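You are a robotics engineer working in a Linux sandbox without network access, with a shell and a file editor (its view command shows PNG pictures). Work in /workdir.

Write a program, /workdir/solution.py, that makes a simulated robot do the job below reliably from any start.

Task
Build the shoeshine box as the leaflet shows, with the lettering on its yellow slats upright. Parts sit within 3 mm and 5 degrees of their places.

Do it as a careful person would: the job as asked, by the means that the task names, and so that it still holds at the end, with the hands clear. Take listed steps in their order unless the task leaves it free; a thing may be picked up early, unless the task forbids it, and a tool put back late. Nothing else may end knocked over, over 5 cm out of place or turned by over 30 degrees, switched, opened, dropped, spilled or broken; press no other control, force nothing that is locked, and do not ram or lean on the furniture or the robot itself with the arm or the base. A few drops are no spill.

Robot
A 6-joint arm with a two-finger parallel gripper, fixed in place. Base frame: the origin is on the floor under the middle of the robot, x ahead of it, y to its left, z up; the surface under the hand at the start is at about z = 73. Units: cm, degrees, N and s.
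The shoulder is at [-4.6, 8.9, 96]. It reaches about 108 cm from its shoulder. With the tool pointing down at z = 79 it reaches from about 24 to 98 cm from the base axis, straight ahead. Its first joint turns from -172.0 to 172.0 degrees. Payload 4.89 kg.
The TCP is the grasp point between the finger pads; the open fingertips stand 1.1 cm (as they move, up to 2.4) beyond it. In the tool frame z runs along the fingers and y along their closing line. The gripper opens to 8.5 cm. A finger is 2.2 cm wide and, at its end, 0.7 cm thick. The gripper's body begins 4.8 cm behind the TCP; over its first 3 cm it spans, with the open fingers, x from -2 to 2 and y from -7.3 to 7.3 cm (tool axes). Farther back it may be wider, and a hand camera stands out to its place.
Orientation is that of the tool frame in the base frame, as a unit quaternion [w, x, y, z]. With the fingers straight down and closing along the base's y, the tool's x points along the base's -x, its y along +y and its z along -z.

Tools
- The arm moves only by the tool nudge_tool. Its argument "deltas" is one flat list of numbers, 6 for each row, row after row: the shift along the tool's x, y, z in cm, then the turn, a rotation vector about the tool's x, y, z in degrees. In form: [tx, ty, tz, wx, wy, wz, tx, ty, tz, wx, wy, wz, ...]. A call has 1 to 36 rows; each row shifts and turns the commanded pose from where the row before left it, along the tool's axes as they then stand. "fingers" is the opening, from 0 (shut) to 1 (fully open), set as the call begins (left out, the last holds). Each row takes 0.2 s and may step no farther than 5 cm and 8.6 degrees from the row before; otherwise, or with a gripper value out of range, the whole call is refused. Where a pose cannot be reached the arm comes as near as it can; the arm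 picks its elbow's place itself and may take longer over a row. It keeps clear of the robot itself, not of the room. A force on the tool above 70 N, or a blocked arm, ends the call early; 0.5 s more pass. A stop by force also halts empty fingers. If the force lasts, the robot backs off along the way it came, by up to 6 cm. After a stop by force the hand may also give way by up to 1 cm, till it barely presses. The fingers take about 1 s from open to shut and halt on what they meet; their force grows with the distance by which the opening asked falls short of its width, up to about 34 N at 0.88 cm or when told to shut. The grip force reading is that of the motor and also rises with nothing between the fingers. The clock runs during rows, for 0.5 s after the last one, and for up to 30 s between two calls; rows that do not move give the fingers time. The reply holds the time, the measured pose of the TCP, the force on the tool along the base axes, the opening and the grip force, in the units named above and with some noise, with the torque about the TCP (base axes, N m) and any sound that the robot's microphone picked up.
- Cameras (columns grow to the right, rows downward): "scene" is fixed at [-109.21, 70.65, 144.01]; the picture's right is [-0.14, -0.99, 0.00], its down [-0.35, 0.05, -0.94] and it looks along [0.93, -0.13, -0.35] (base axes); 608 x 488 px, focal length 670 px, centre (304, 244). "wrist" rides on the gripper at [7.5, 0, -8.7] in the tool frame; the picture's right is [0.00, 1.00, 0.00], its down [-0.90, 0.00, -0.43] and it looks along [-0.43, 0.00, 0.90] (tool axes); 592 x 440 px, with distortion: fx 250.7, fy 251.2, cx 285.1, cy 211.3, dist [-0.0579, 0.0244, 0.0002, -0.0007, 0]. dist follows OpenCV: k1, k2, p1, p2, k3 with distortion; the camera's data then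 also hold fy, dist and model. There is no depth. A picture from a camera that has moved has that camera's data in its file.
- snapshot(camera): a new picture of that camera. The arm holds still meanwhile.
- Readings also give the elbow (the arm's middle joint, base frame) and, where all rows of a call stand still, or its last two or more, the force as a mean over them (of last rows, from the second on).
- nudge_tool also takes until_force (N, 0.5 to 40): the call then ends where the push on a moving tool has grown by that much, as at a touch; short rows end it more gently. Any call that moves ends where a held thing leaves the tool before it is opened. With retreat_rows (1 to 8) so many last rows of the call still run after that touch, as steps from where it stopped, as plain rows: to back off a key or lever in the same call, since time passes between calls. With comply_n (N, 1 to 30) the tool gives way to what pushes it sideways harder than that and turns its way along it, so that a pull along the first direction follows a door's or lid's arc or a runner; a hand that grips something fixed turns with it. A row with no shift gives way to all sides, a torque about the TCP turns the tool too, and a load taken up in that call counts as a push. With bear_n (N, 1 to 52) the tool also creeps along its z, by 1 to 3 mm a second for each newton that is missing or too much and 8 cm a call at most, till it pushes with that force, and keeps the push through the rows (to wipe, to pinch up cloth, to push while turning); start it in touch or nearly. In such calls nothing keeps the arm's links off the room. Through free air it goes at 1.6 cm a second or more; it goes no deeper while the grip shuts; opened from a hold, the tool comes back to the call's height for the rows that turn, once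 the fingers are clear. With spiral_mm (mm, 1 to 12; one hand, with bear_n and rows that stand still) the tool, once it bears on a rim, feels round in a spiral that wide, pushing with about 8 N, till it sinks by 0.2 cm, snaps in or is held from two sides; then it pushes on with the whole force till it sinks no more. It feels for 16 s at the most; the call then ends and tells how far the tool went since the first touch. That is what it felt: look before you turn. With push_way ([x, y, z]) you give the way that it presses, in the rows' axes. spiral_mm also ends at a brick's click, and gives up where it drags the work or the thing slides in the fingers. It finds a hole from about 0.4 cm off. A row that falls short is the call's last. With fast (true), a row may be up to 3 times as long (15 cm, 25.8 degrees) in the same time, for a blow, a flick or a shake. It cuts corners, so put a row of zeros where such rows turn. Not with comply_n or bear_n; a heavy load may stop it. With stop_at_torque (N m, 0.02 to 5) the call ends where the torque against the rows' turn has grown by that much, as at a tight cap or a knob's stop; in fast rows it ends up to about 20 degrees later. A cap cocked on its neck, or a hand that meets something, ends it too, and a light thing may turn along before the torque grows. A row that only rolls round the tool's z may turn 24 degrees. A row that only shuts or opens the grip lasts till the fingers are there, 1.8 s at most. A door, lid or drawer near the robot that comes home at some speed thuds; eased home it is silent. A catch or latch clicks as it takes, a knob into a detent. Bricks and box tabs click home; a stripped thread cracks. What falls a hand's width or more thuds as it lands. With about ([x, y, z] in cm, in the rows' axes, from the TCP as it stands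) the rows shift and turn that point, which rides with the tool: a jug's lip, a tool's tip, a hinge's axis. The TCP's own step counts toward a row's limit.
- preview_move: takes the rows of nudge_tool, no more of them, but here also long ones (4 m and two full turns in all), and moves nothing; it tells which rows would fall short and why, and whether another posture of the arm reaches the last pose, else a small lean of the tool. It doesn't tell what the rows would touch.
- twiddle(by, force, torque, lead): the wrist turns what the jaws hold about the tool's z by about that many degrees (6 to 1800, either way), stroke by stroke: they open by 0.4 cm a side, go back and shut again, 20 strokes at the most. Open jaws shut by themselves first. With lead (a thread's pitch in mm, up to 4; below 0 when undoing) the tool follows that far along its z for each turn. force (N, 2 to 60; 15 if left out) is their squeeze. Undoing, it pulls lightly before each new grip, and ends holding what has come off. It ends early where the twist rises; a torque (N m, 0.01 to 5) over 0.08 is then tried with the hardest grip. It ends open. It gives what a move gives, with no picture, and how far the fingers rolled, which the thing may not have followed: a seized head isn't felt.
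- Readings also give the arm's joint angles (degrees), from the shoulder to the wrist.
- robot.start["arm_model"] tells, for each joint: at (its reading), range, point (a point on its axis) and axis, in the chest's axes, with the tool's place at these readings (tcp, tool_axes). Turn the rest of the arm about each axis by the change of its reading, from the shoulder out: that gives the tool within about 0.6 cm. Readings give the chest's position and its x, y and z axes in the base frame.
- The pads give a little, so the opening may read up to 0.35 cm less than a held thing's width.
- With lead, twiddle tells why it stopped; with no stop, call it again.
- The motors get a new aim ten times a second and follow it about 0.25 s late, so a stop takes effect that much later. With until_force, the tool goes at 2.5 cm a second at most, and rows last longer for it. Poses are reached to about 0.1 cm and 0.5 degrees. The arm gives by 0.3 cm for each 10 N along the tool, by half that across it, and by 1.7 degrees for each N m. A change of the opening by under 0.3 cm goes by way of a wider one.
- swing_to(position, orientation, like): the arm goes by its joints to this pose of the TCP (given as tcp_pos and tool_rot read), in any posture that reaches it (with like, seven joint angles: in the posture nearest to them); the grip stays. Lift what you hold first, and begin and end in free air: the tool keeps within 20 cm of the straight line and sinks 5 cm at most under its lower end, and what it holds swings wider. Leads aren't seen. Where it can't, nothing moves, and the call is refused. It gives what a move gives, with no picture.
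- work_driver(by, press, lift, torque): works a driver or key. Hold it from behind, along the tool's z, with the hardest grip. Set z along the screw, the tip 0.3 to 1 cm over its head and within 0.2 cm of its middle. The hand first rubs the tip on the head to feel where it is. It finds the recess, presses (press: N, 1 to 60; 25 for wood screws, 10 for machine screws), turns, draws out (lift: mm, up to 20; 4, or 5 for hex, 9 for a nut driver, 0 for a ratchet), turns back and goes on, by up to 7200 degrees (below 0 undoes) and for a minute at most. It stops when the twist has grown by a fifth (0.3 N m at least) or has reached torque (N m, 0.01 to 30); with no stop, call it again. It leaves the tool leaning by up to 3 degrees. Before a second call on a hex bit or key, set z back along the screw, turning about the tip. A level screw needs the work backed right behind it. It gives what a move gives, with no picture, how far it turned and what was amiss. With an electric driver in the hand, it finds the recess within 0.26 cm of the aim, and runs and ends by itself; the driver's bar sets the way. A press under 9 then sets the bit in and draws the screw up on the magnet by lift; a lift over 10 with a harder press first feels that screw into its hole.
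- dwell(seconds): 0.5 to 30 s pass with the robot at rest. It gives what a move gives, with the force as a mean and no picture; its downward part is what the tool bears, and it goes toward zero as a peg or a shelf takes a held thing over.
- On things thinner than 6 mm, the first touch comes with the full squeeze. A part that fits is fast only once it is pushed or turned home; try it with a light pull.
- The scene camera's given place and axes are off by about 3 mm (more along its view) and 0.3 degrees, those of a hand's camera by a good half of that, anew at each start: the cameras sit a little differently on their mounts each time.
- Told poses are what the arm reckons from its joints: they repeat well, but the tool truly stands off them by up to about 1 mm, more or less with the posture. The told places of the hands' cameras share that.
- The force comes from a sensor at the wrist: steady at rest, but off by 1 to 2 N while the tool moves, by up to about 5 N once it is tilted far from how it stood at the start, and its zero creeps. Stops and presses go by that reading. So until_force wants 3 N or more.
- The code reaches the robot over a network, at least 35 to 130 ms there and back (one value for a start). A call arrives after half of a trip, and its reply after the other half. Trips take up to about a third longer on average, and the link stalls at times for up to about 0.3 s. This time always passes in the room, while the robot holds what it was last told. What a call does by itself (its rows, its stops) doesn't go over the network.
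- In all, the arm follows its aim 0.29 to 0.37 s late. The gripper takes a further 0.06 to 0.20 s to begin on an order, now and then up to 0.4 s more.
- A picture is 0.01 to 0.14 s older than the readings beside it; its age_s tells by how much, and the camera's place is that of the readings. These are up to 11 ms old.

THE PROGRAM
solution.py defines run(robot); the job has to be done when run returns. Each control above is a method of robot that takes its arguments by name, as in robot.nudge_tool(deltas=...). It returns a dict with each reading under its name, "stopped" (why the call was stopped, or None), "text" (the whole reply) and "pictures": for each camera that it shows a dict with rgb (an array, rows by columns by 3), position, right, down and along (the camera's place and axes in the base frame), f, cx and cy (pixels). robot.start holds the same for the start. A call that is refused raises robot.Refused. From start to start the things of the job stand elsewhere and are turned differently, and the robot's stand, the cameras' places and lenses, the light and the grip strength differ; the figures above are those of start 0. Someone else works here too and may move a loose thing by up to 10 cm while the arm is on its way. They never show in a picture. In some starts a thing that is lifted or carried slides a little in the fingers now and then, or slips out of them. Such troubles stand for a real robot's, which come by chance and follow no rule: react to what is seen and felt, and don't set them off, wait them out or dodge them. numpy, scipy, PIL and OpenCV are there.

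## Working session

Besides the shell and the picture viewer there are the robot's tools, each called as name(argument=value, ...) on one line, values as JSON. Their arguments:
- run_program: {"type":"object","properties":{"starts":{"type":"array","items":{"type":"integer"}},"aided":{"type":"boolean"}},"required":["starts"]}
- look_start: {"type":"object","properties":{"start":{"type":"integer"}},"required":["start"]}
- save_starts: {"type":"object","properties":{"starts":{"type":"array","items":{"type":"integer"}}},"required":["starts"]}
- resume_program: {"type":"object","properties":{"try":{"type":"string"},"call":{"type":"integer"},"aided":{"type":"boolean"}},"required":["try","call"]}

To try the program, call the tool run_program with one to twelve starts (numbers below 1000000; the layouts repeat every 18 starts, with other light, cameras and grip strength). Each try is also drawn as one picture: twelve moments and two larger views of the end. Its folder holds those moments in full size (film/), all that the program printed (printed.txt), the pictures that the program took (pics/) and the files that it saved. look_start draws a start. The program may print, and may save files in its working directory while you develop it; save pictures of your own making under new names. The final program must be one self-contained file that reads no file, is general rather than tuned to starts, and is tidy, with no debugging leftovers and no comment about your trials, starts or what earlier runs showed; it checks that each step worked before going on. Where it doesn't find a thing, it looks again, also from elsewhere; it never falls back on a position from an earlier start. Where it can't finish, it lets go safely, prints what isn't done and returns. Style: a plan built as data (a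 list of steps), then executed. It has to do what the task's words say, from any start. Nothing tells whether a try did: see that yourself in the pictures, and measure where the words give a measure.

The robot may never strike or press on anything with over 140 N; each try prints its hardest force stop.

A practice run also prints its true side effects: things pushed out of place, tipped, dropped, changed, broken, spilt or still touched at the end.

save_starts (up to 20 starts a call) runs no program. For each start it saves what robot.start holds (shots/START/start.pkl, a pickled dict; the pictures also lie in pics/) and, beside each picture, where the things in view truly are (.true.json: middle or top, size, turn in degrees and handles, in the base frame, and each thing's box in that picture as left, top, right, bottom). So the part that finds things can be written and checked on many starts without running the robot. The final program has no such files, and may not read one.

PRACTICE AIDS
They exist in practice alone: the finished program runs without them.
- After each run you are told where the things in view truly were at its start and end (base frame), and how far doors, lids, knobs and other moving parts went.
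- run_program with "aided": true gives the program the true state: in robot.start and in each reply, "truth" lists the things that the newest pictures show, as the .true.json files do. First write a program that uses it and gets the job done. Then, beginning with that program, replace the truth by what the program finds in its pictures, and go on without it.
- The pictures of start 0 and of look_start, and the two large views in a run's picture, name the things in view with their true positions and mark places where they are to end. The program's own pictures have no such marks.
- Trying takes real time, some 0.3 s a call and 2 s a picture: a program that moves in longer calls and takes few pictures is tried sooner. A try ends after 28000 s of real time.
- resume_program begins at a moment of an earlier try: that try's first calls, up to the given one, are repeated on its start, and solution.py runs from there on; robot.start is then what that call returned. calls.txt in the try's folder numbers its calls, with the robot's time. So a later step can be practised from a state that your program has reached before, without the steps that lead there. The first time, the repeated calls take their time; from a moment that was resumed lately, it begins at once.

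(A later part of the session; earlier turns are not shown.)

```bash
cd /workdir; mkdir -p dev; cat > dev/exlib.py <<'EOF'
import numpy as np, time, pickle
from scipy.spatial.transform import Rotation as Rot
def q2R(q): return Rot.from_quat([q[1],q[2],q[3],q[0]]).as_matrix()
def R2q(R):
    q=Rot.from_matrix(R).as_quat(); return [float(q[3]),float(q[0]),float(q[1]),float(q[2])]
def unit(v): v=np.array(v,float); return v/np.linalg.norm(v)
CAM_P=np.array([7.5,0,-8.7]); 
CAM_R=np.array([[0,1,0],[-0.9037,0,-0.4281],[-0.4281,0,0.9037]]).T
def cam_pose(eye,target,down):
    z=unit(np.array(target,float)-eye); x=unit(np.cross(down,z)); y=np.cross(z,x)
    R=np.stack([x,y,z],1)@CAM_R.T
    return np.array(eye,float)-R@CAM_P,R
def Rdown(yaw):
    c,s=np.cos(np.radians(yaw)),np.sin(np.radians(yaw))
    return np.array([[c,-s,0],[s,c,0],[0,0,1]])@np.diag([-1.,1,-1])
class Arm:
    def __init__(s,robot):
        s.r=robot; s.last=robot.start
    @property
    def p(s): return np.array(s.last['tcp_pos'],float)
    @property
    def R(s): return q2R(s.last['tool_rot'])
    def rows(s,p,R,step=4.0,ang=8.0):
        p0,R0=s.p,s.R
        rv=Rot.from_matrix(R0.T@R).as_rotvec(); d=np.array(p)-p0
        n=max(1,int(np.ceil(max(np.linalg.norm(d)/step,np.degrees(np.linalg.norm(rv))/ang))))
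        out=[]
        for i in range(n):
            Ri=R0@Rot.from_rotvec(rv*i/n).as_matrix()
            out.append(list(Ri.T@d/n)+list(np.degrees(rv)/n))
        return out
    def go(s,p,R,**k):
        rows=s.rows(p,R,k.pop('step',4.0))
        for i in range(0,len(rows),36):
            s.last=s.r.nudge_tool(deltas=[float(x) for r in rows[i:i+36] for x in r],**k)
        print('go',np.round(p,2),'err',np.round(s.p-p,2),np.round(np.degrees(Rot.from_matrix(s.R@R.T).as_rotvec()),2),s.last['stopped'],s.last['joint angles'],s.last['time'],list(s.last['pictures']))
        return s.last
    def snap(s,cam='wrist'):
        s.last=s.r.snapshot(camera=cam); return s.last['pictures'][cam]
EOF
cat dev/exlib.py > solution.py; cat >> solution.py <<'EOF'
def run(robot):
    a=Arm(robot)
    print(robot.start.keys(), dir(robot))
    c=np.array([59.6,61.2,86.3]); u=unit([1,-1,0]); n=unit([-1,-1,0]); up=np.array([0,0,1.])
    nn=unit(n*0.85+up*0.52); vv=np.cross(nn,u)
    a.go([25,30,112],Rdown(45))
    print(a.last['text'])
    p,R=cam_pose(c+nn*34,c,-vv); a.go(p,R); a.snap()
    for j,dv in enumerate([7,0,-7]):
        for du in ([-13,0,13] if j%2==0 else [13,0,-13]):
            t=c+u*du+vv*dv
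            e=t+nn*18
            p,R=cam_pose(e,t-vv*2,-vv); a.go(p,R); a.snap()
EOF
```

```text
(no output)
```

run_program(starts=[4], aided=true)

```text
start 4: the program crashed; ended at 7 s after 3 calls; force stops 0; side effects: sb end0 is still touched; picture: runs/002_start4/film.png
truly, at the start (base frame, cm): floor board middle [33.1, 36.0, 73.8], turned 39.0 degrees; end panel middle [42.9, 20.4, 81.4], turned -45.0 degrees; end panel middle [48.2, 15.1, 81.4], turned -45.0 degrees; yellow slat middle [20.4, 46.7, 74.7], turned 49.0 degrees; notched slat middle [8.9, 58.7, 75.2], turned 45.0 degrees; yellow slat middle [12.4, 52.5, 75.2], turned 49.0 degrees; notched slat middle [5.9, 65.8, 74.7], turned 43.0 degrees; divider middle [54.7, 33.9, 77.6], turned -45.0 degrees; divider middle [58.1, 30.5, 77.6], turned -45.0 degrees; divider middle [61.5, 27.2, 77.6], turned -45.0 degrees; top board middle [2.6, 69.8, 75.1], turned 45.0 degrees; sole tread middle [43.3, 52.7, 74.2], turned -46.0 degrees; heel tread middle [16.1, 82.9, 74.6], turned 111.0 degrees; leaflet middle [59.6, 61.2, 86.3], turned -45.0 degrees
truly, at the end (base frame, cm): floor board middle [33.1, 36.0, 73.8], turned 39.0 degrees; end panel middle [42.9, 20.5, 81.4], turned -45.0 degrees; end panel middle [48.2, 15.1, 81.4], turned -45.0 degrees; yellow slat middle [20.4, 46.7, 74.7], turned 49.0 degrees; notched slat middle [8.9, 58.7, 75.2], turned 45.0 degrees; yellow slat middle [12.4, 52.5, 75.2], turned 49.0 degrees; notched slat middle [5.9, 65.8, 74.7], turned 43.0 degrees; divider middle [54.7, 33.9, 77.6], turned -45.0 degrees; divider middle [58.1, 30.5, 77.6], turned -45.0 degrees; divider middle [61.5, 27.2, 77.6], turned -45.0 degrees; top board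 middle [2.6, 69.8, 75.1], turned 45.0 degrees; sole tread middle [43.3, 52.7, 74.2], turned -46.0 degrees; heel tread middle [16.1, 82.9, 74.6], turned 111.0 degrees; leaflet middle [59.6, 61.2, 86.3], turned -45.0 degrees
dict_keys(['stopped', 'text', 'time', 'tcp_pos', 'tool_rot', 'force', 'ft_torque', 'gripper_width', 'gripper_force', 'joint angles', 'elbow', 'chest position', 'chest axes', 'truth', 'pictures', 'arm_model']) ['Refused', '__class__', '__delattr__', '__dict__', '__dir__', '__doc__', '__eq__', '__firstlineno__', '__format__', '__ge__', '__getattr__', '__getattribute__', '__getstate__', '__gt__', '__hash__', '__init__', '__init_subclass__', '__le__', '__lt__', '__module__', '__ne__', '__new__', '__reduce__', '__reduce_ex__', '__repr__', '__setattr__', '__sizeof__', '__static_attributes__', '__str__', '__subclasshook__', '__weakref__', '_answer', '_n', 'start']
go [ 25  30 112] err [ 0.81  0.92 -0.73] [-0.11 -0.04 -5.12] None [36.0, -20.7, 0.0, 111.1, 90.4, 90.1, -3.9] 1.9 []
time: 1.9
tcp_pos: [25.81, 30.92, 111.27]
tool_rot: [0.0, -0.341, 0.94, -0.001]
force: [0.9, 0.4, -0.4]
ft_torque: [-0.06, 0.13, -0.01]
gripper_width: 8.53
gripper_force: 0.0
joint angles: [36.0, -20.7, 0.0, 111.1, 90.4, 90.1, -3.9]
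elbow: [-6.51, -8.31, 135.82]
out of reach, approached as far as the arm can: row 6 (row 6: the arm would meet the robot's body; short by 1.4 cm and 5.0 degrees)
joints allow a turn about the tool's z of: [180.0, -170.0]
chest position: [-0.01, -0.02, 95.99]
chest axes: [[1.0, 0.0, 0.0], [0.0, 1.0, 0.0], [0.0, 0.0, 1.0]]
go [44.64 46.24 95.66] err [-0.33 -0.41  0.38] [-1.84 -1.64  2.49] None [30.0, 41.7, 0.0, 132.8, 257.9, 72.9, 175.6] 7.1 []
Traceback (most recent call last):
  File "solution.py", line 52, in run
    p,R=cam_pose(e,t-vv*2,-vv); a.go(p,R); a.snap()
                                ~~~~^^^^^
  File "solution.py", line 33, in go
    rows=s.rows(p,R,k.pop('step',4.0))
  File "solution.py", line 24, in rows
    p0,R0=s.p,s.R
          ^^^
  File "solution.py", line 20, in p
    def p(s): return np.array(s.last['tcp_pos'],float)
                              ~~~~~~^^^^^^^^^^^
KeyError: 'tcp_pos'
```

```bash
cd /workdir; ls -R runs/002_start4; cat runs/002_start4/calls.txt | cut -c1-400
```

```text
runs/002_start4:
calls.txt
film
film.png
pics
printed.txt
solution.py

runs/002_start4/film:
00_0s.png
01_0s.png
02_0s.png
03_7s.png
04_7s.png
05_7s.png
06_7s.png
07_7s.png
08_7s.png
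09_7s.png
10_7s.png
11_7s.png

runs/002_start4/pics:
000_scene.json
000_scene.png
000_wrist.json
000_wrist.png
004_wrist.json
004_wrist.png
1 1.9 s nudge_tool
2 7.1 s nudge_tool
3 7.1 s snapshot
```

View /workdir/runs/002_start4/film.png

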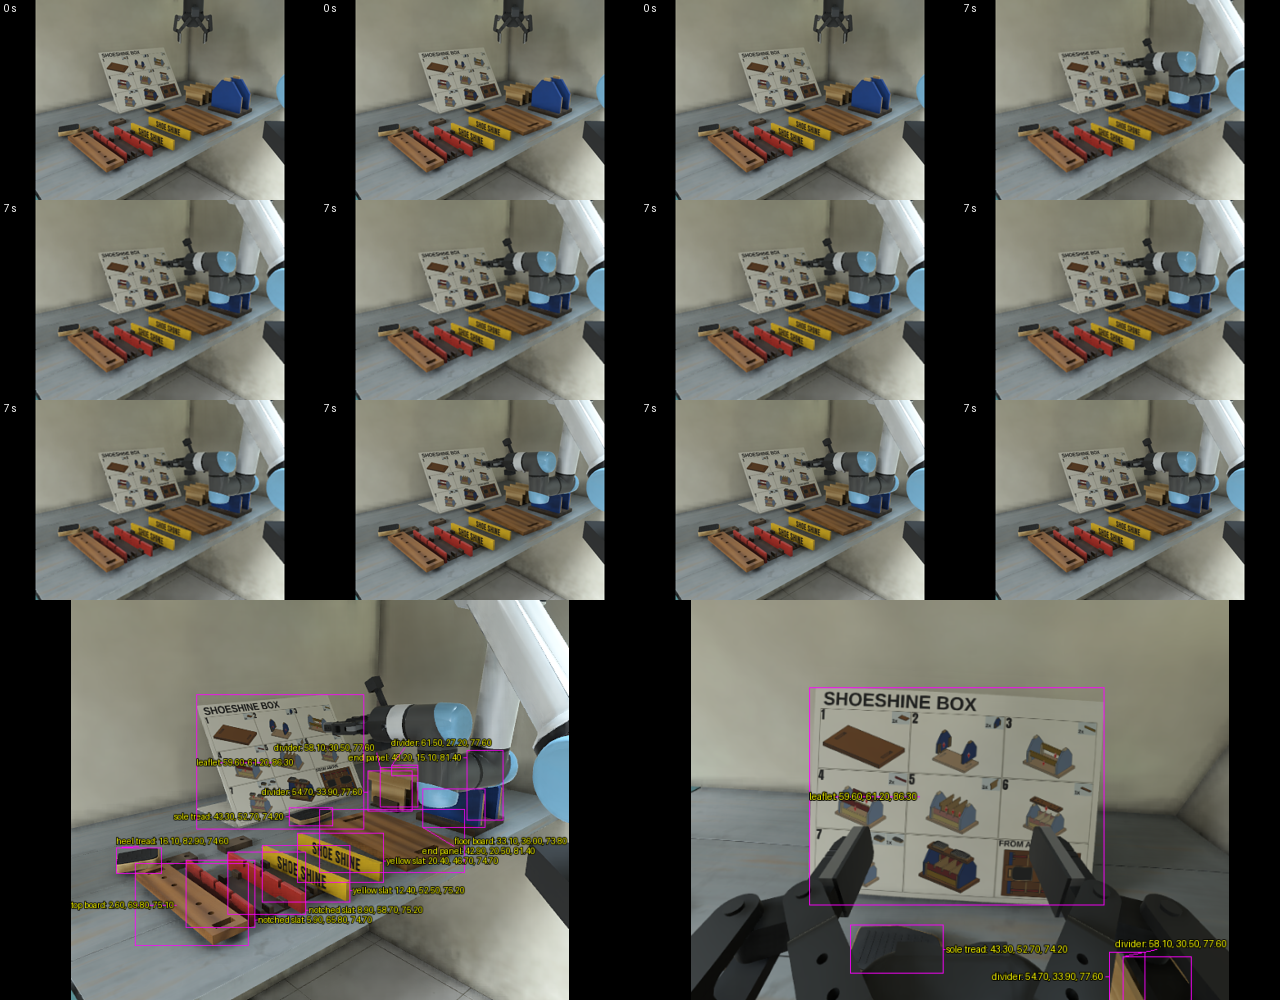

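```bash
cd /workdir; sed -i "s/s.last=s.r.snapshot(camera=cam); return s.last\['pictures'\]\[cam\]/s.shot=s.r.snapshot(camera=cam); return s.shot['pictures'][cam]/" dev/exlib.py
cat dev/exlib.py > solution.py; cat >> solution.py <<'EOF'
def run(robot):
    a=Arm(robot)
    c=np.array([59.6,61.2,86.3]); u=unit([1,-1,0]); n=unit([-1,-1,0]); up=np.array([0,0,1.])
    nn=unit(n*0.85+up*0.52); vv=np.cross(nn,u)
    c=c+n*2.5
    a.go([36,38,106],Rdown(45))
    for j,dv in enumerate([7,0,-7]):
        for du in ([-13,0,13] if j%2==0 else [13,0,-13]):
            t=c+u*du+vv*dv
            e=t+unit(nn+vv*0.2)*16.5
            p,R=cam_pose(e,t+vv*3,vv); a.go(p,R); a.snap()
    print(a.shot.keys(),a.shot['text'])
    a.go([36,38,106],Rdown(45))
EOF
```

```text
(no output)
```

run_program(starts=[4])

```text
start 4: the program ran to its end; ended at 20 s after 20 calls; force stops 0; side effects: none; picture: runs/003_start4/film.png
truly, at the start (base frame, cm): floor board middle [33.1, 36.0, 73.8], turned 39.0 degrees; end panel middle [42.9, 20.4, 81.4], turned -45.0 degrees; end panel middle [48.2, 15.1, 81.4], turned -45.0 degrees; yellow slat middle [20.4, 46.7, 74.7], turned 49.0 degrees; notched slat middle [8.9, 58.7, 75.2], turned 45.0 degrees; yellow slat middle [12.4, 52.5, 75.2], turned 49.0 degrees; notched slat middle [5.9, 65.8, 74.7], turned 43.0 degrees; divider middle [54.7, 33.9, 77.6], turned -45.0 degrees; divider middle [58.1, 30.5, 77.6], turned -45.0 degrees; divider middle [61.5, 27.2, 77.6], turned -45.0 degrees; top board middle [2.6, 69.8, 75.1], turned 45.0 degrees; sole tread middle [43.3, 52.7, 74.2], turned -46.0 degrees; heel tread middle [16.1, 82.9, 74.6], turned 111.0 degrees; leaflet middle [59.6, 61.2, 86.3], turned -45.0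 degrees
truly, at the end (base frame, cm): floor board middle [33.1, 36.0, 73.8], turned 39.0 degrees; end panel middle [42.9, 20.4, 81.4], turned -45.0 degrees; end panel middle [48.2, 15.1, 81.4], turned -45.0 degrees; yellow slat middle [20.4, 46.7, 74.7], turned 49.0 degrees; notched slat middle [8.9, 58.7, 75.2], turned 45.0 degrees; yellow slat middle [12.4, 52.5, 75.2], turned 49.0 degrees; notched slat middle [5.9, 65.8, 74.7], turned 43.0 degrees; divider middle [54.7, 33.9, 77.6], turned -45.0 degrees; divider middle [58.1, 30.5, 77.6], turned -45.0 degrees; divider middle [61.5, 27.2, 77.6], turned -45.0 degrees; top board middle [2.6, 69.8, 75.1], turned 45.0 degrees; sole tread middle [43.3, 52.7, 74.2], turned -46.0 degrees; heel tread middle [16.1, 82.9, 74.6], turned 111.0 degrees; leaflet middle [59.6, 61.2, 86.3], turned -45.0 degrees
go [ 36  38 106] err [-0.04  0.02 -0.05] [0.06 0.15 0.03] None [35.6, -2.4, 0.0, 104.5, 102.0, 89.8, -9.5] 1.9 []
go [ 50.43  70.41 100.14] err [ 0.01 -0.03 -0.05] [-0.35  0.05 -0.04] None [49.2, 35.8, 0.0, 77.0, 144.7, 92.4, 3.4] 4.3 []
go [ 59.62  61.22 100.14] err [-0.   -0.03  0.08] [ 0.51 -0.02  0.21] None [38.1, 32.8, 0.0, 82.2, 147.5, 85.9, -5.8] 5.8 []
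go [ 68.81  52.03 100.14] err [-0.03  0.01  0.06] [-0.15 -0.14  0.01] None [27.5, 32.9, 0.0, 81.5, 145.5, 80.9, -15.1] 8.2 []
go [66.23 49.45 94.17] err [-0.03  0.04  0.08] [-0.01 -0.2   0.02] None [26.5, 32.5, 0.0, 92.3, 156.0, 80.3, -15.9] 9.3 []
go [57.04 58.64 94.17] err [ 0.12 -0.01 -0.04] [-0.15 -0.14  0.01] None [37.8, 32.7, 0.0, 92.4, 157.2, 86.3, -6.2] 11.6 []
go [47.85 67.83 94.17] err [-0.08  0.02  0.03] [ 0.17  0.39 -0.09] None [49.3, 35.2, 0.0, 87.8, 155.2, 92.1, 4.0] 13.3 []
go [45.26 65.25 88.2 ] err [ 0.09 -0.01  0.05] [-0.08 -0.23 -0.11] None [49.7, 36.5, 0.0, 96.8, 165.6, 92.8, 3.9] 14.4 []
go [54.46 56.06 88.2 ] err [ 0.01  0.02 -0.03] [-0.06  0.29 -0.04] None [37.4, 34.0, 0.0, 101.4, 167.2, 85.8, -6.3] 15.9 []
go [63.65 46.86 88.2 ] err [ 0.   -0.02 -0.02] [ 0.09 -0.16  0.05] None [25.3, 33.9, 0.0, 101.3, 166.1, 79.6, -17.0] 17.5 []
dict_keys(['stopped', 'text', 'taken', 'pictures']) taken
go [ 36  38 106] err [-0.09  0.07 -0.02] [ 0.19 -0.17 -0.23] None [35.7, -2.6, 0.0, 104.8, 102.4, 89.9, -9.1] 20.0 []
```

```bash
cd /workdir; ls runs/003_start4/pics | grep png; python3 -c "
import cv2,numpy as np,glob
fs=sorted(glob.glob('runs/003_start4/pics/*wrist.png'))[1:]
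ims=[cv2.imread(f)[::-1,::-1] for f in fs]
o=[0,1,2,5,4,3,6,7,8]
ims=[ims[i][140:,90:510] for i in o]
cv2.imwrite('v/a.png',np.vstack([np.hstack(ims[j*3:j*3+3]) for j in range(3)]))
"
```

```text
000_scene.png
000_wrist.png
003_wrist.png
006_wrist.png
008_wrist.png
010_wrist.png
013_wrist.png
015_wrist.png
017_wrist.png
019_wrist.png
022_wrist.png
```

View /workdir/v/a.png

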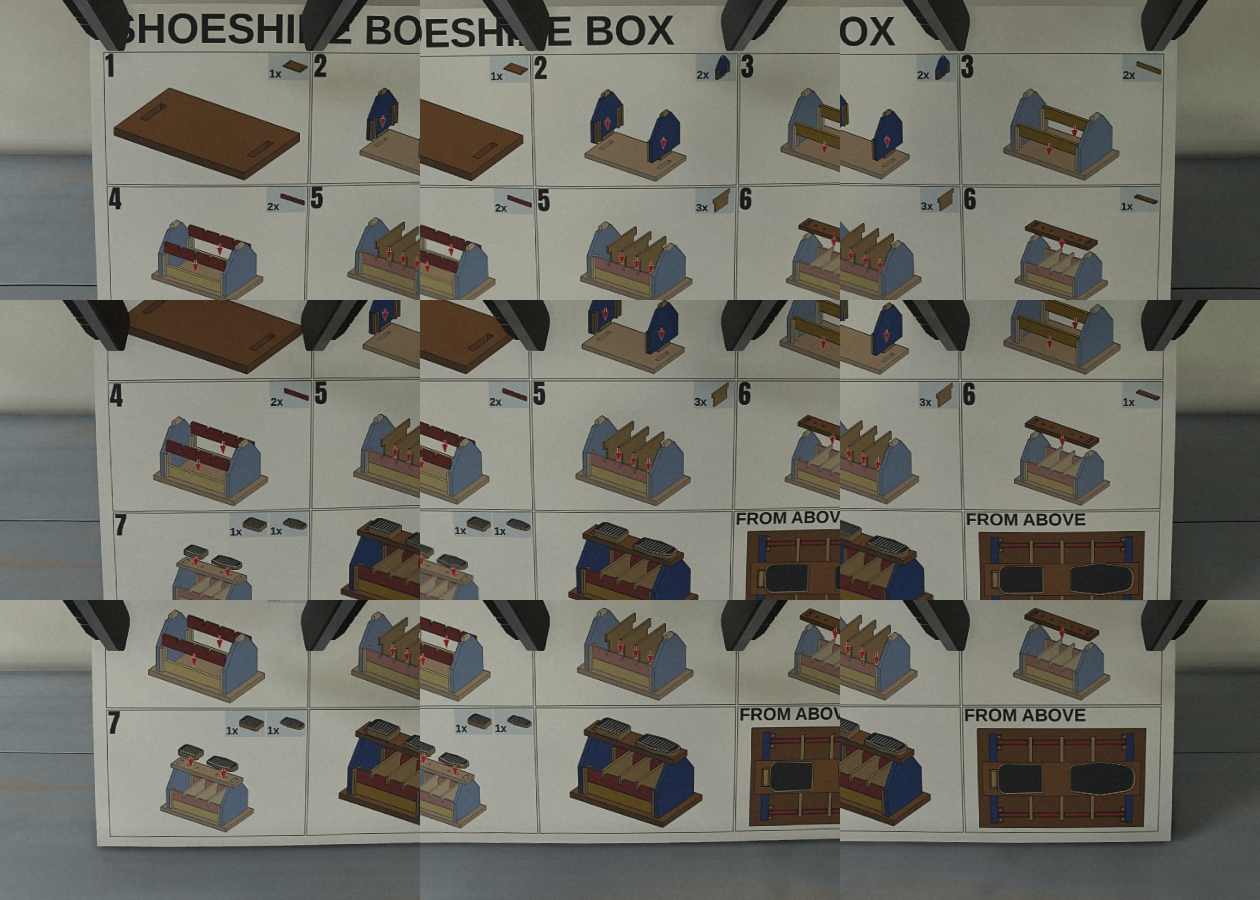

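```bash
cd /workdir; python3 -c "
import cv2,numpy as np,glob
a=cv2.imread('v/a.png')
def cr(x,y,w,h): 
    c=cv2.resize(a[y:y+h,x:x+w],(w*7//2,h*7//2),interpolation=cv2.INTER_CUBIC); return np.clip((c/255.)**0.7*300,0,255).astype('uint8')
cv2.imwrite('v/b.png',np.vstack([np.hstack([cr(545,65,190,120),cr(965,65,190,120)]),np.hstack([cr(115,395,190,120),cr(545,395,190,120)]),np.hstack([cr(545,712,190,120),cr(965,712,190,120)])]))
"
```

```text
(no output)
```

View /workdir/v/b.png

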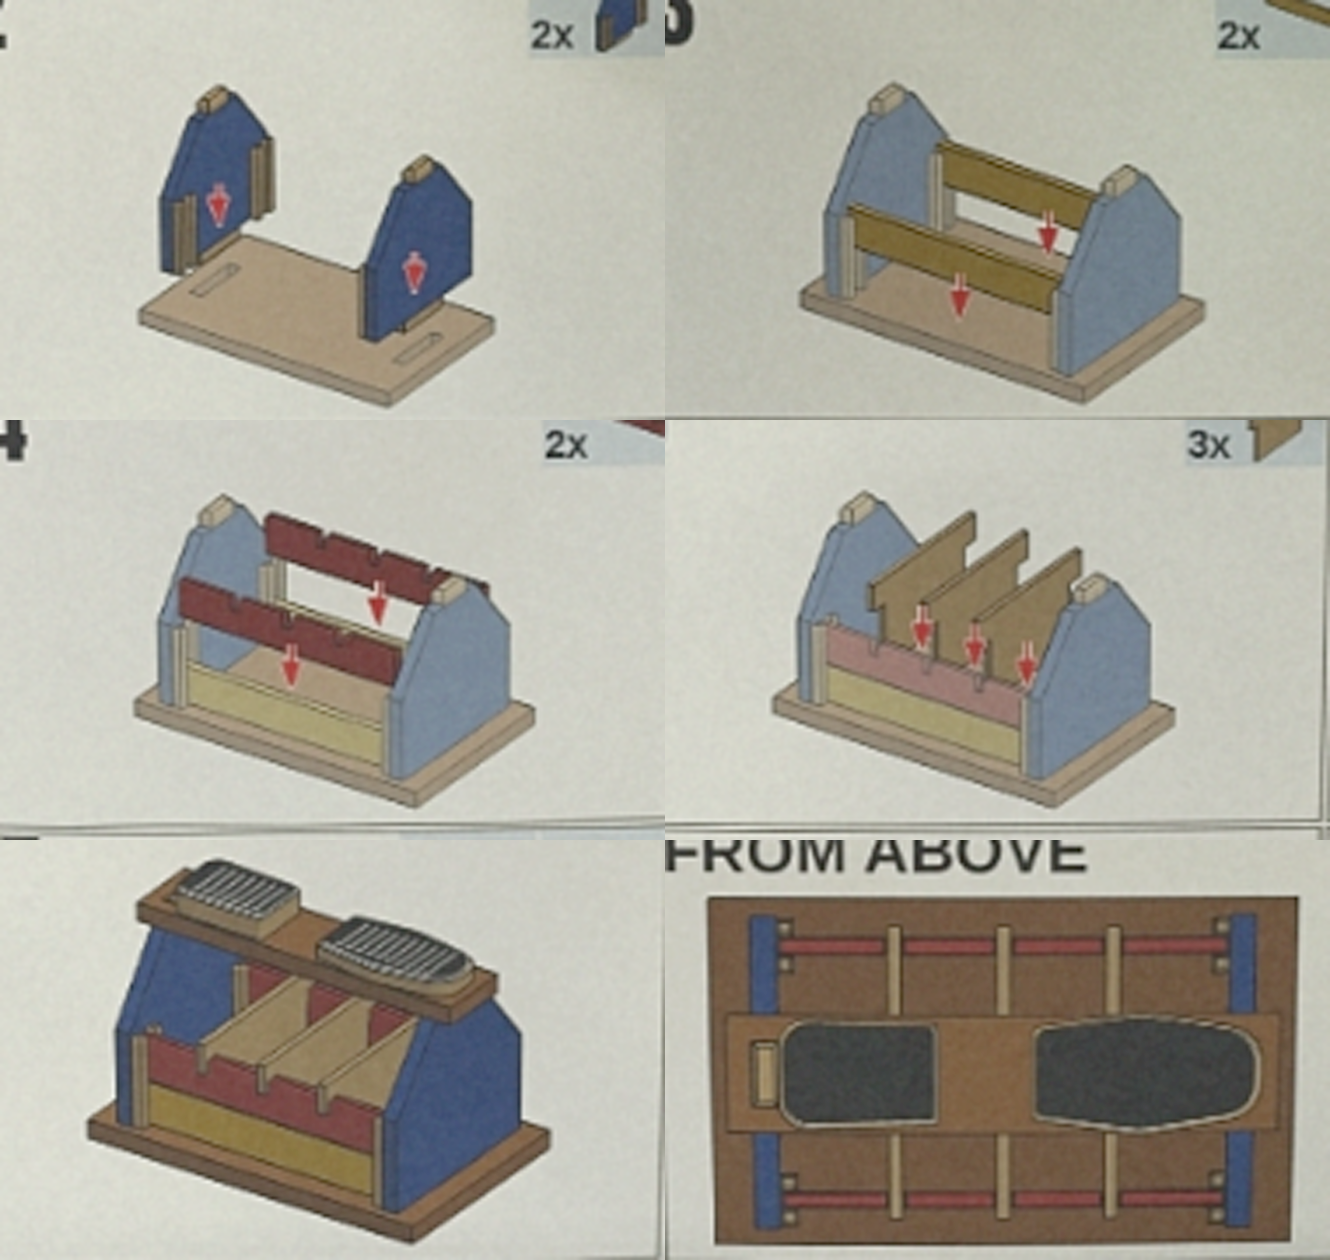

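```bash
cd /workdir; cat dev/exlib.py > solution.py; cat >> solution.py <<'EOF'
def run(robot):
    a=Arm(robot)
    shots=[]
    def look(p,R,tag):
        a.go(p,R); a.last=robot.nudge_tool(deltas=[0]*12); pic=a.snap(); shots.append(dict(tag=tag,pic=pic,p=a.p,R=a.R,truth=a.shot.get('truth')))
    def over(x,y,z,yaw,tag,back=3):
        R=Rdown(yaw); look(np.array([x,y,z])-R[:,0]*back,R,tag)
    for yaw in (39,129,-51): over(33.1,36,92,yaw,'floor',0 if yaw==129 else 2)
    over(33,36,100,45,'x')
    over(45.5,17.7,98,45,'panel'); over(45.5,17.7,98,135,'panel',-6); over(45.5,17.7,96,135,'panel',-12); over(45.5,17.7,98,-45,'panel')
    over(58,30.5,96,-45,'div');over(58,30.5,93,45,'div');over(58,30.5,93,135,'div',-3)
    over(43.3,52.7,93,45,'x'); over(43.3,52.7,84,45,'sole'); over(43.3,52.7,84,135,'sole')
    over(16,50,86,45,'yel'); over(12,55,86,135,'yel');over(5,66,86,135,'red');over(3,70,86,45,'top'); over(16.1,82.9,84,45,'heel'); over(16.1,82.9,84,135,'heel')
    pickle.dump(shots,open('shots.pkl','wb'))
EOF
```

```text
(no output)
```

run_program(starts=[4], aided=true)

```text
start 4: the program ran to its end; ended at 73 s after 60 calls; force stops 0; side effects: none; picture: runs/004_start4/film.png
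truly, at the start (base frame, cm): floor board middle [33.1, 36.0, 73.8], turned 39.0 degrees; end panel middle [42.9, 20.4, 81.4], turned -45.0 degrees; end panel middle [48.2, 15.1, 81.4], turned -45.0 degrees; yellow slat middle [20.4, 46.7, 74.7], turned 49.0 degrees; notched slat middle [8.9, 58.7, 75.2], turned 45.0 degrees; yellow slat middle [12.4, 52.5, 75.2], turned 49.0 degrees; notched slat middle [5.9, 65.8, 74.7], turned 43.0 degrees; divider middle [54.7, 33.9, 77.6], turned -45.0 degrees; divider middle [58.1, 30.5, 77.6], turned -45.0 degrees; divider middle [61.5, 27.2, 77.6], turned -45.0 degrees; top board middle [2.6, 69.8, 75.1], turned 45.0 degrees; sole tread middle [43.3, 52.7, 74.2], turned -46.0 degrees; heel tread middle [16.1, 82.9, 74.6], turned 111.0 degrees; leaflet middle [59.6, 61.2, 86.3], turned -45.0 degrees
truly, at the end (base frame, cm): floor board middle [33.1, 36.0, 73.8], turned 39.0 degrees; end panel middle [42.9, 20.4, 81.4], turned -45.0 degrees; end panel middle [48.2, 15.1, 81.4], turned -45.0 degrees; yellow slat middle [20.4, 46.7, 74.7], turned 49.0 degrees; notched slat middle [8.9, 58.7, 75.2], turned 45.0 degrees; yellow slat middle [12.4, 52.5, 75.2], turned 49.0 degrees; notched slat middle [5.9, 65.8, 74.7], turned 43.0 degrees; divider middle [54.7, 33.9, 77.6], turned -45.0 degrees; divider middle [58.1, 30.5, 77.6], turned -45.0 degrees; divider middle [61.5, 27.2, 77.6], turned -45.0 degrees; top board middle [2.6, 69.8, 75.1], turned 45.0 degrees; sole tread middle [43.3, 52.7, 74.2], turned -46.0 degrees; heel tread middle [16.1, 82.9, 74.6], turned 111.0 degrees
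go [34.65 37.26 92.  ] err [-0.03  0.01  0.  ] [0.07 0.15 0.01] None [35.8, 3.7, 0.0, 120.8, 124.3, 89.8, -3.2] 1.7 []
go [33.1 36.  92. ] err [ 0.08 -0.02  0.04] [ 0.   -0.26  0.07] None [35.7, 1.0, 0.0, 123.7, 124.9, 90.1, -93.4] 5.8 []
go [34.36 34.45 92.  ] err [-0.69  0.93 -0.01] [ -0.29  -0.3  -98.98] None [34.8, 1.0, 0.0, 123.6, 124.4, 90.3, -175.3] 9.8 []
go [ 35.12  38.12 100.  ] err [-0.02 -0.01  0.  ] [ 0.18 -0.42  0.18] None [36.5, -0.8, 0.0, 112.3, 111.9, 90.1, -8.7] 15.7 []
go [47.62 19.82 98.  ] err [-0.   -0.06 -0.09] [ 0.26 -0.02 -0.08] None [8.4, -2.2, 0.0, 116.8, 114.8, 89.8, -36.5] 18.7 []
go [49.74 13.46 98.  ] err [0.04 0.09 0.03] [ 0.17 -0.19 -0.13] None [0.1, -2.6, 0.0, 117.2, 114.7, 89.7, -134.8] 22.8 []
go [53.99  9.21 96.  ] err [ 0.01 -0.02  0.01] [-0.04 -0.11  0.33] None [-5.1, 3.1, 0.0, 114.6, 117.7, 90.1, -140.3] 25.0 []
go [47.62 15.58 98.  ] err [ 5.11 -4.83 -1.56] [ 2.0000e-02 -3.4000e-01 -1.4268e+02] None [-3.1, 1.5, 0.0, 115.5, 117.1, 90.2, -175.5] 27.9 []
go [60.12 28.38 96.  ] err [ -7.37 -17.53   0.46] [ 2.000e-02 -3.400e-01 -1.428e+02] None [-3.0, 1.6, 0.0, 115.5, 117.1, 90.2, -175.3] 29.9 []
go [60.12 32.62 93.  ] err [-0.2   0.06 -0.11] [-0.34  0.23  0.28] None [19.1, 23.4, 0.0, 93.7, 116.8, 90.3, -26.2] 34.9 []
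go [60.12 28.38 93.  ] err [ 0.03 -0.03  0.05] [ 0.11 -0.04 -0.13] None [14.9, 20.7, 0.0, 97.5, 118.3, 89.9, -120.0] 39.0 []
go [45.42 54.82 93.  ] err [-0.07  0.07 -0.01] [-0.38 -0.28 -0.23] None [43.1, 28.8, 0.0, 85.3, 114.0, 90.4, -1.7] 43.2 []
go [45.42 54.82 84.  ] err [-0.01  0.04  0.01] [ 0.21  0.09 -0.08] None [42.8, 34.8, 0.0, 90.7, 125.5, 89.8, -2.1] 45.5 []
go [41.18 54.82 84.  ] err [ 0.02  0.06 -0.03] [0.09 0.21 0.44] None [45.4, 32.2, 0.0, 95.1, 127.2, 89.8, -90.0] 49.7 []
go [18.12 52.12 86.  ] err [-0.08 -0.01  0.04] [ 0.13 -0.32  0.03] None [62.5, 17.4, 0.0, 114.9, 132.5, 90.2, 17.6] 53.8 []
go [ 9.88 57.12 86.  ] err [0.07 0.04 0.  ] [-0.3  -0.12 -0.18] None [72.6, 21.8, 0.0, 108.2, 129.7, 90.2, -62.1] 58.0 []
go [ 2.88 68.12 86.  ] err [-0.11 -0.03  0.05] [-0.12  0.3   0.08] None [81.3, 34.0, 0.0, 88.4, 122.2, 89.8, -53.8] 60.6 []
go [ 5.12 72.12 86.  ] err [0.01 0.01 0.09] [0.11 0.04 0.28] None [80.0, 38.6, 0.0, 80.3, 119.0, 90.0, 34.7] 64.8 []
go [18.22 85.02 84.  ] err [ 0.04 -0.06  0.01] [-0.04  0.11  0.18] None [72.8, 59.7, 0.0, 43.9, 103.6, 89.9, 27.5] 67.5 []
go [13.98 85.02 84.  ] err [0.02 0.08 0.03] [-0.13 -0.32 -0.03] None [75.7, 59.1, 0.0, 45.1, 104.1, 90.3, -59.2] 71.7 []
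```

```bash
cd /workdir; cat > dev/mont.py <<'EOF'
import sys,pickle,cv2,numpy as np
def mont(ims,cols=3,scale=1,gam=0.75):
    ims=[cv2.resize(i,None,fx=scale,fy=scale,interpolation=cv2.INTER_CUBIC if scale>1 else cv2.INTER_AREA) if scale!=1 else i for i in ims]
    h=max(i.shape[0] for i in ims); w=max(i.shape[1] for i in ims)
    out=np.zeros((h*((len(ims)+cols-1)//cols),w*cols,3),'uint8')
    for k,i in enumerate(ims): out[k//cols*h:k//cols*h+i.shape[0],k%cols*w:k%cols*w+i.shape[1]]=i
    return ((out/255.)**gam*255).astype('uint8')
if __name__=='__main__':
    S=pickle.load(open(sys.argv[1],'rb')); idx=eval(sys.argv[2]); cols=int(sys.argv[3]); sc=float(sys.argv[4])
    ims=[]
    for i in idx:
        im=S[i]['pic']['rgb'][:,:,::-1].copy()
        if len(sys.argv)>5: x0,y0,x1,y1=eval(sys.argv[5]); im=im[y0:y1,x0:x1].copy()
        cv2.putText(im,str(i),(3,14),0,0.5,(0,255,0),1); ims.append(im)
    cv2.imwrite('v/a.png',mont(ims,cols,sc))
EOF
python3 dev/mont.py runs/004_start4/shots.pkl "[0,4,5,6,9,10,12,14,15,16,17,19]" 3 1 "(0,0,592,360)"
```

```text
(no output)
```

View /workdir/v/a.png

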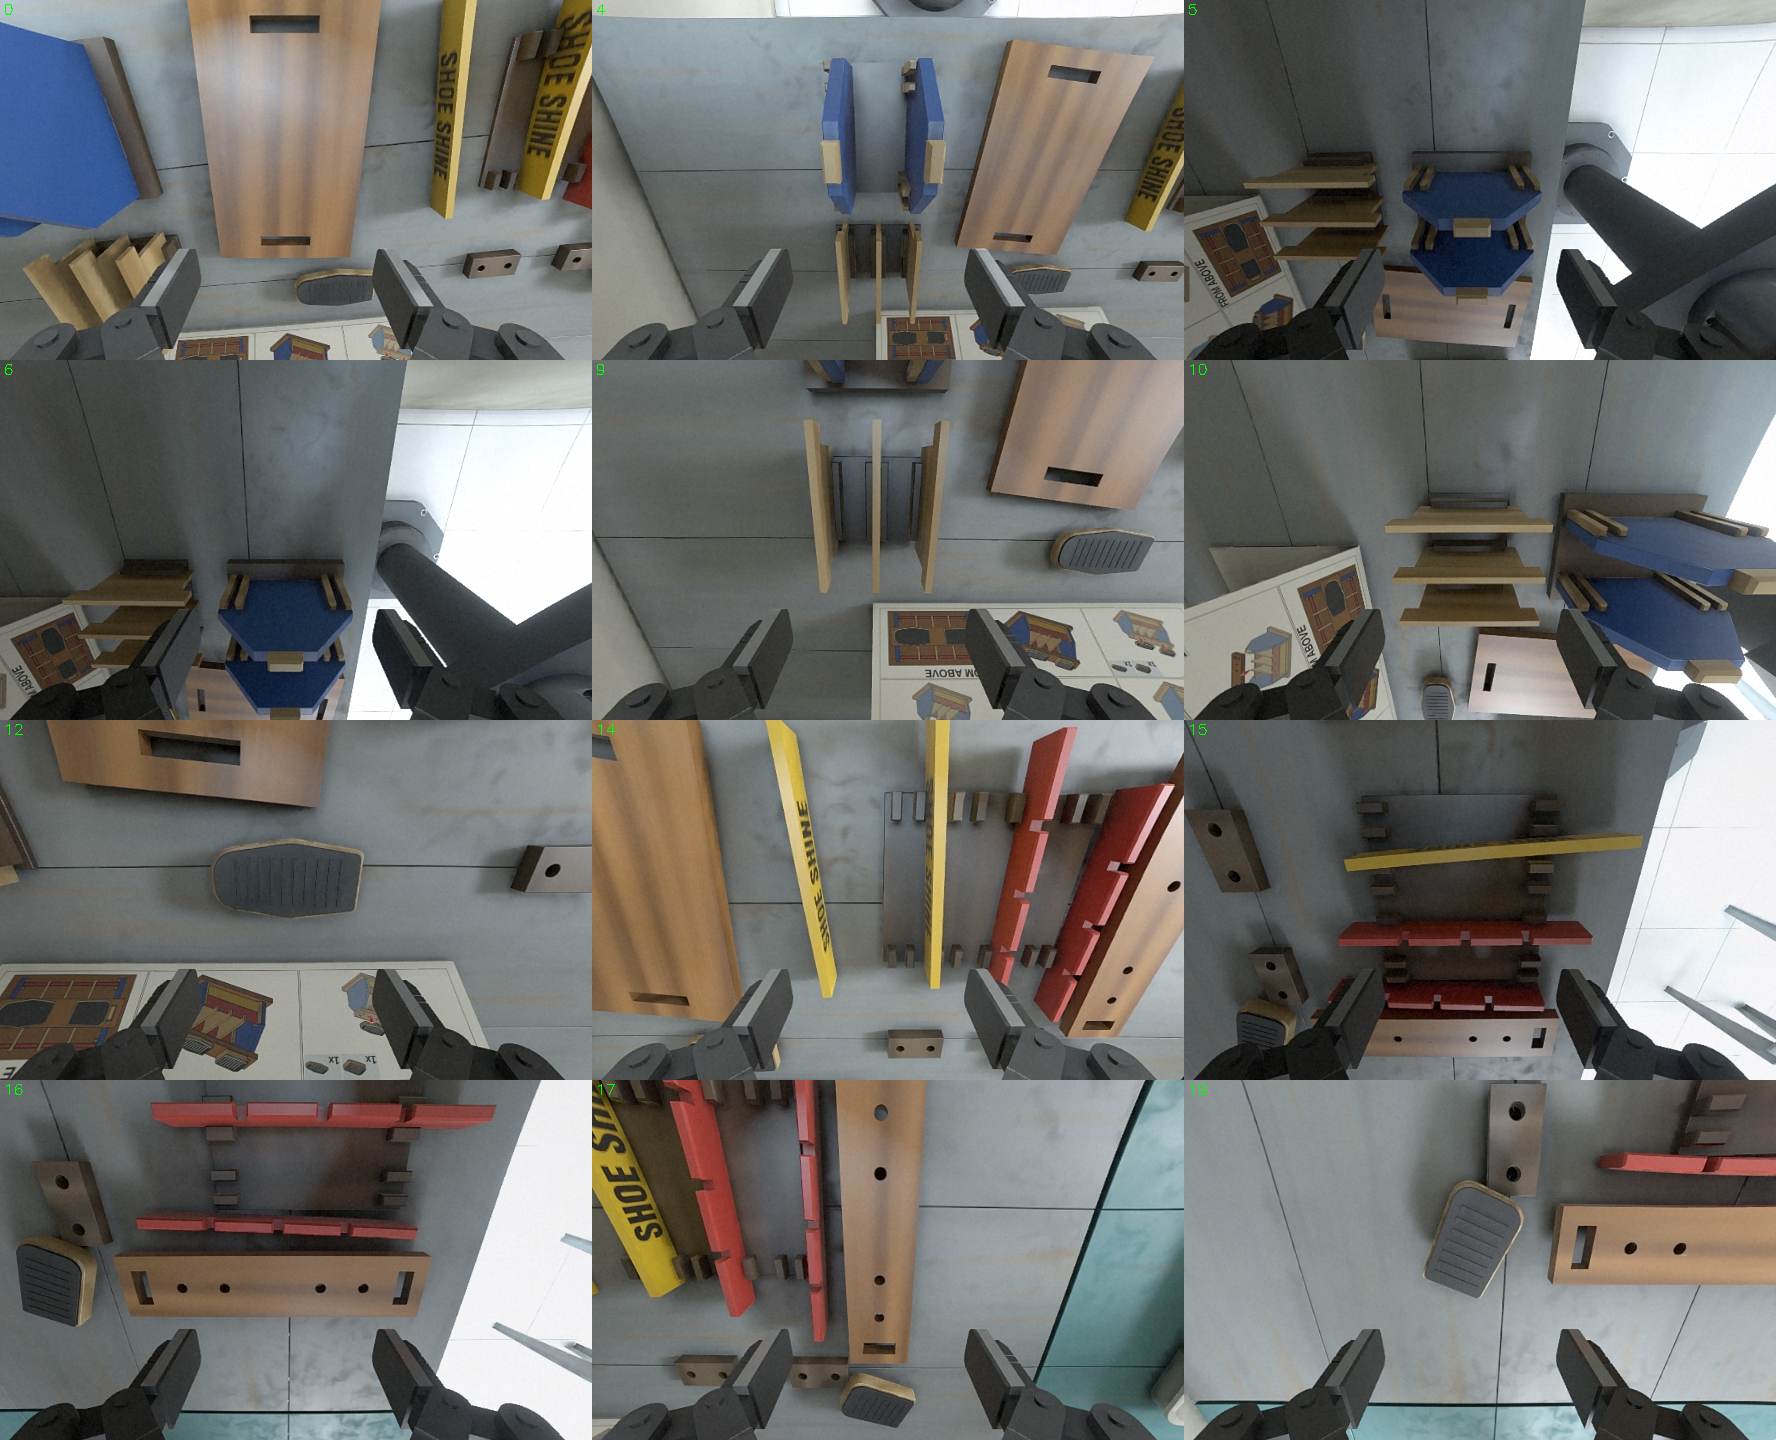

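```bash
cd /workdir; python3 - <<'EOF'
import pickle
S=pickle.load(open('runs/004_start4/shots.pkl','rb'))
print(S[12]['truth'])
import json
for i in (1,10,14,15): 
    d=pickle.load(open(f'shots/{i}/start.pkl','rb')); print(i,d['pictures']['scene']['f'],{k:v for k,v in d['pictures']['wrist'].items() if k in('f','fy','cx','cy','dist')})
EOF
cat dev/exlib.py > solution.py; cat >> solution.py <<'EOF'
def run(robot):
    a=Arm(robot)
    shots=[]
    def still(n=2,**k):
        a.last=robot.nudge_tool(deltas=[0]*6*n,**k); return a.last
    def shot(tag,cams=('wrist',)):
        for c in cams:
            pic=a.snap(c); shots.append(dict(tag=tag,pic=pic,p=a.p,R=a.R,w=a.last['gripper_width'],truth=a.shot.get('truth')))
    def show(t): print(t,a.last['tcp_pos'],np.round(np.degrees(Rot.from_matrix(a.R@Rdown(45).T).as_rotvec()),2),a.last['force'],a.last['ft_torque'],a.last['gripper_width'],a.last['gripper_force'],a.last['time'])
    a.go([33,38,100],Rdown(45))
    for i in range(4): still(1); show('still')
    for i in range(5): a.last=robot.nudge_tool(deltas=[0,0,0.02,0,0,0]); show('small')
    for i in range(3): a.last=robot.nudge_tool(deltas=[0,0,0.2,0,0,0]); show('0.2')
    for i in range(3): a.last=robot.nudge_tool(deltas=[0,0,-1,0,0,0]); show('1')
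    for i in range(3): a.last=robot.nudge_tool(deltas=[0,0,0,0,0,0.2]); show('rot')
    a.last=robot.dwell(seconds=1); show('dwell')
    show_p=np.array([5,44,98.])
    a.go([10,46,100],Rdown(0))
    for f in (1,0.75,0.5,0.3,0.15,0):
        still(1,fingers=f); show('f%.2f'%f); shot('f',('scene','wrist'))
    print(a.last['text'])
    a.go([10,46,100],Rdown(90)); shot('side',('scene',))
    # sole
    R=Rdown(-46); a.go([43.3,52.7,90],R,fingers=1); a.go([43.3,52.7,76.0],R); shot('pre'); still(1,fingers=0); show('grip'); shot('held')
    a.go([43.3,52.7,95],R); shot('held')
    a.go([-5,48,106],Rdown(0)); a.go([-25,44,112],Rdown(0)); shot('sole',('scene',)); a.go([-25,44,112],Rdown(90)); shot('sole',('scene',))
    a.go([-5,48,106],Rdown(0)); a.go([43.3,52.7,95],R); a.go([43.3,52.7,76.2],R); still(1,fingers=1); a.go([43.3,52.7,100],R)
    # panel
    R=Rdown(45); a.go([42.9,20.4,100],R,fingers=0.45); a.go([42.9,20.4,86.5],R); shot('pre'); still(1,fingers=0); show('grip'); shot('held')
    a.go([42.9,20.4,112],R); show('lift'); shot('held');print(a.last['text'])
    a.go([25,45,115],Rdown(45)); a.go([-10,44,115],Rdown(90)); shot('panel',('scene',)); a.go([-10,44,115],Rdown(180)); shot('panel',('scene',)); a.go([-10,44,115],Rdown(270)); shot('panel',('scene',))
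    pickle.dump(shots,open('shots.pkl','wb'))
EOF
```

```text
[{'name': 'floor board', 'centre': [33.1, 36.0, 73.8], 'size': [27.0, 16.4, 1.6], 'yaw': 39.0, 'tilt': 0, 'foot_top_z': [73.0, 74.6]}, {'name': 'end panel', 'centre': [42.9, 20.4, 81.4], 'size': [2.0, 14.8, 16.1], 'yaw': -45.0, 'tilt': 0, 'foot_top_z': [73.3, 89.4]}, {'name': 'end panel', 'centre': [48.2, 15.1, 81.4], 'size': [2.0, 14.8, 16.1], 'yaw': -45.0, 'tilt': 0, 'foot_top_z': [73.3, 89.4]}, {'name': 'yellow slat', 'centre': [20.4, 46.7, 74.7], 'size': [20.7, 0.8, 3.5], 'yaw': 49.0, 'tilt': 0, 'foot_top_z': [73.0, 76.5]}, {'name': 'notched slat', 'centre': [8.9, 58.7, 75.2], 'size': [20.7, 0.8, 3.5], 'yaw': 45.0, 'tilt': 0, 'foot_top_z': [73.5, 77.0]}, {'name': 'yellow slat', 'centre': [12.4, 52.5, 75.2], 'size': [20.7, 0.8, 3.5], 'yaw': 49.0, 'tilt': 0, 'foot_top_z': [73.5, 77.0]}, {'name': 'notched slat', 'centre': [5.9, 65.8, 74.7], 'size': [20.7, 0.8, 3.5], 'yaw': 43.0, 'tilt': 0, 'foot_top_z': [73.0, 76.5]}, {'name': 'divider', 'centre': [54.7, 33.9, 77.6], 'size': [0.6, 13.8, 8.2], 'yaw': -45.0, 'tilt': 0, 'foot_top_z': [73.5, 81.7]}, {'name': 'divider', 'centre': [58.1, 30.5, 77.6], 'size': [0.6, 13.8, 8.2], 'yaw': -45.0, 'tilt': 0, 'foot_top_z': [73.5, 81.7]}, {'name': 'divider', 'centre': [61.5, 27.2, 77.6], 'size': [0.6, 13.8, 8.2], 'yaw': -45.0, 'tilt': 0, 'foot_top_z': [73.5, 81.7]}, {'name': 'top board', 'centre': [2.6, 69.8, 75.1], 'size': [25.6, 5.6, 1.4], 'yaw': 45.0, 'tilt': 0, 'foot_top_z': [74.4, 75.8]}, {'name': 'sole tread', 'centre': [43.3, 52.7, 74.2], 'size': [10.7, 5.7, 2.4], 'yaw': -46.0, 'tilt': 0, 'foot_top_z': [73.0, 75.4]}, {'name': 'heel tread', 'centre': [16.1, 82.9, 74.6], 'size': [7.4, 5.1, 3.0], 'yaw': 111.0, 'tilt': 3, 'foot_top_z': [72.9, 76.4]}, {'name': 'leaflet',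 'centre': [59.6, 61.2, 86.3], 'size': [42.0, 19.3, 26.5], 'yaw': -45.0, 'tilt': 0, 'foot_top_z': [73.0, 99.5]}]
1 643.8 {'f': 250.7, 'cx': 285.1, 'cy': 211.3, 'fy': 251.2, 'dist': array([-0.0579,  0.0244,  0.0002, -0.0007,  0.    ])}
10 615.9 {'f': 250.7, 'cx': 285.1, 'cy': 211.3, 'fy': 251.2, 'dist': array([-0.0579,  0.0244,  0.0002, -0.0007,  0.    ])}
14 632.8 {'f': 250.7, 'cx': 285.1, 'cy': 211.3, 'fy': 251.2, 'dist': array([-0.0579,  0.0244,  0.0002, -0.0007,  0.    ])}
15 546.8 {'f': 250.7, 'cx': 285.1, 'cy': 211.3, 'fy': 251.2, 'dist': array([-0.0579,  0.0244,  0.0002, -0.0007,  0.    ])}
```

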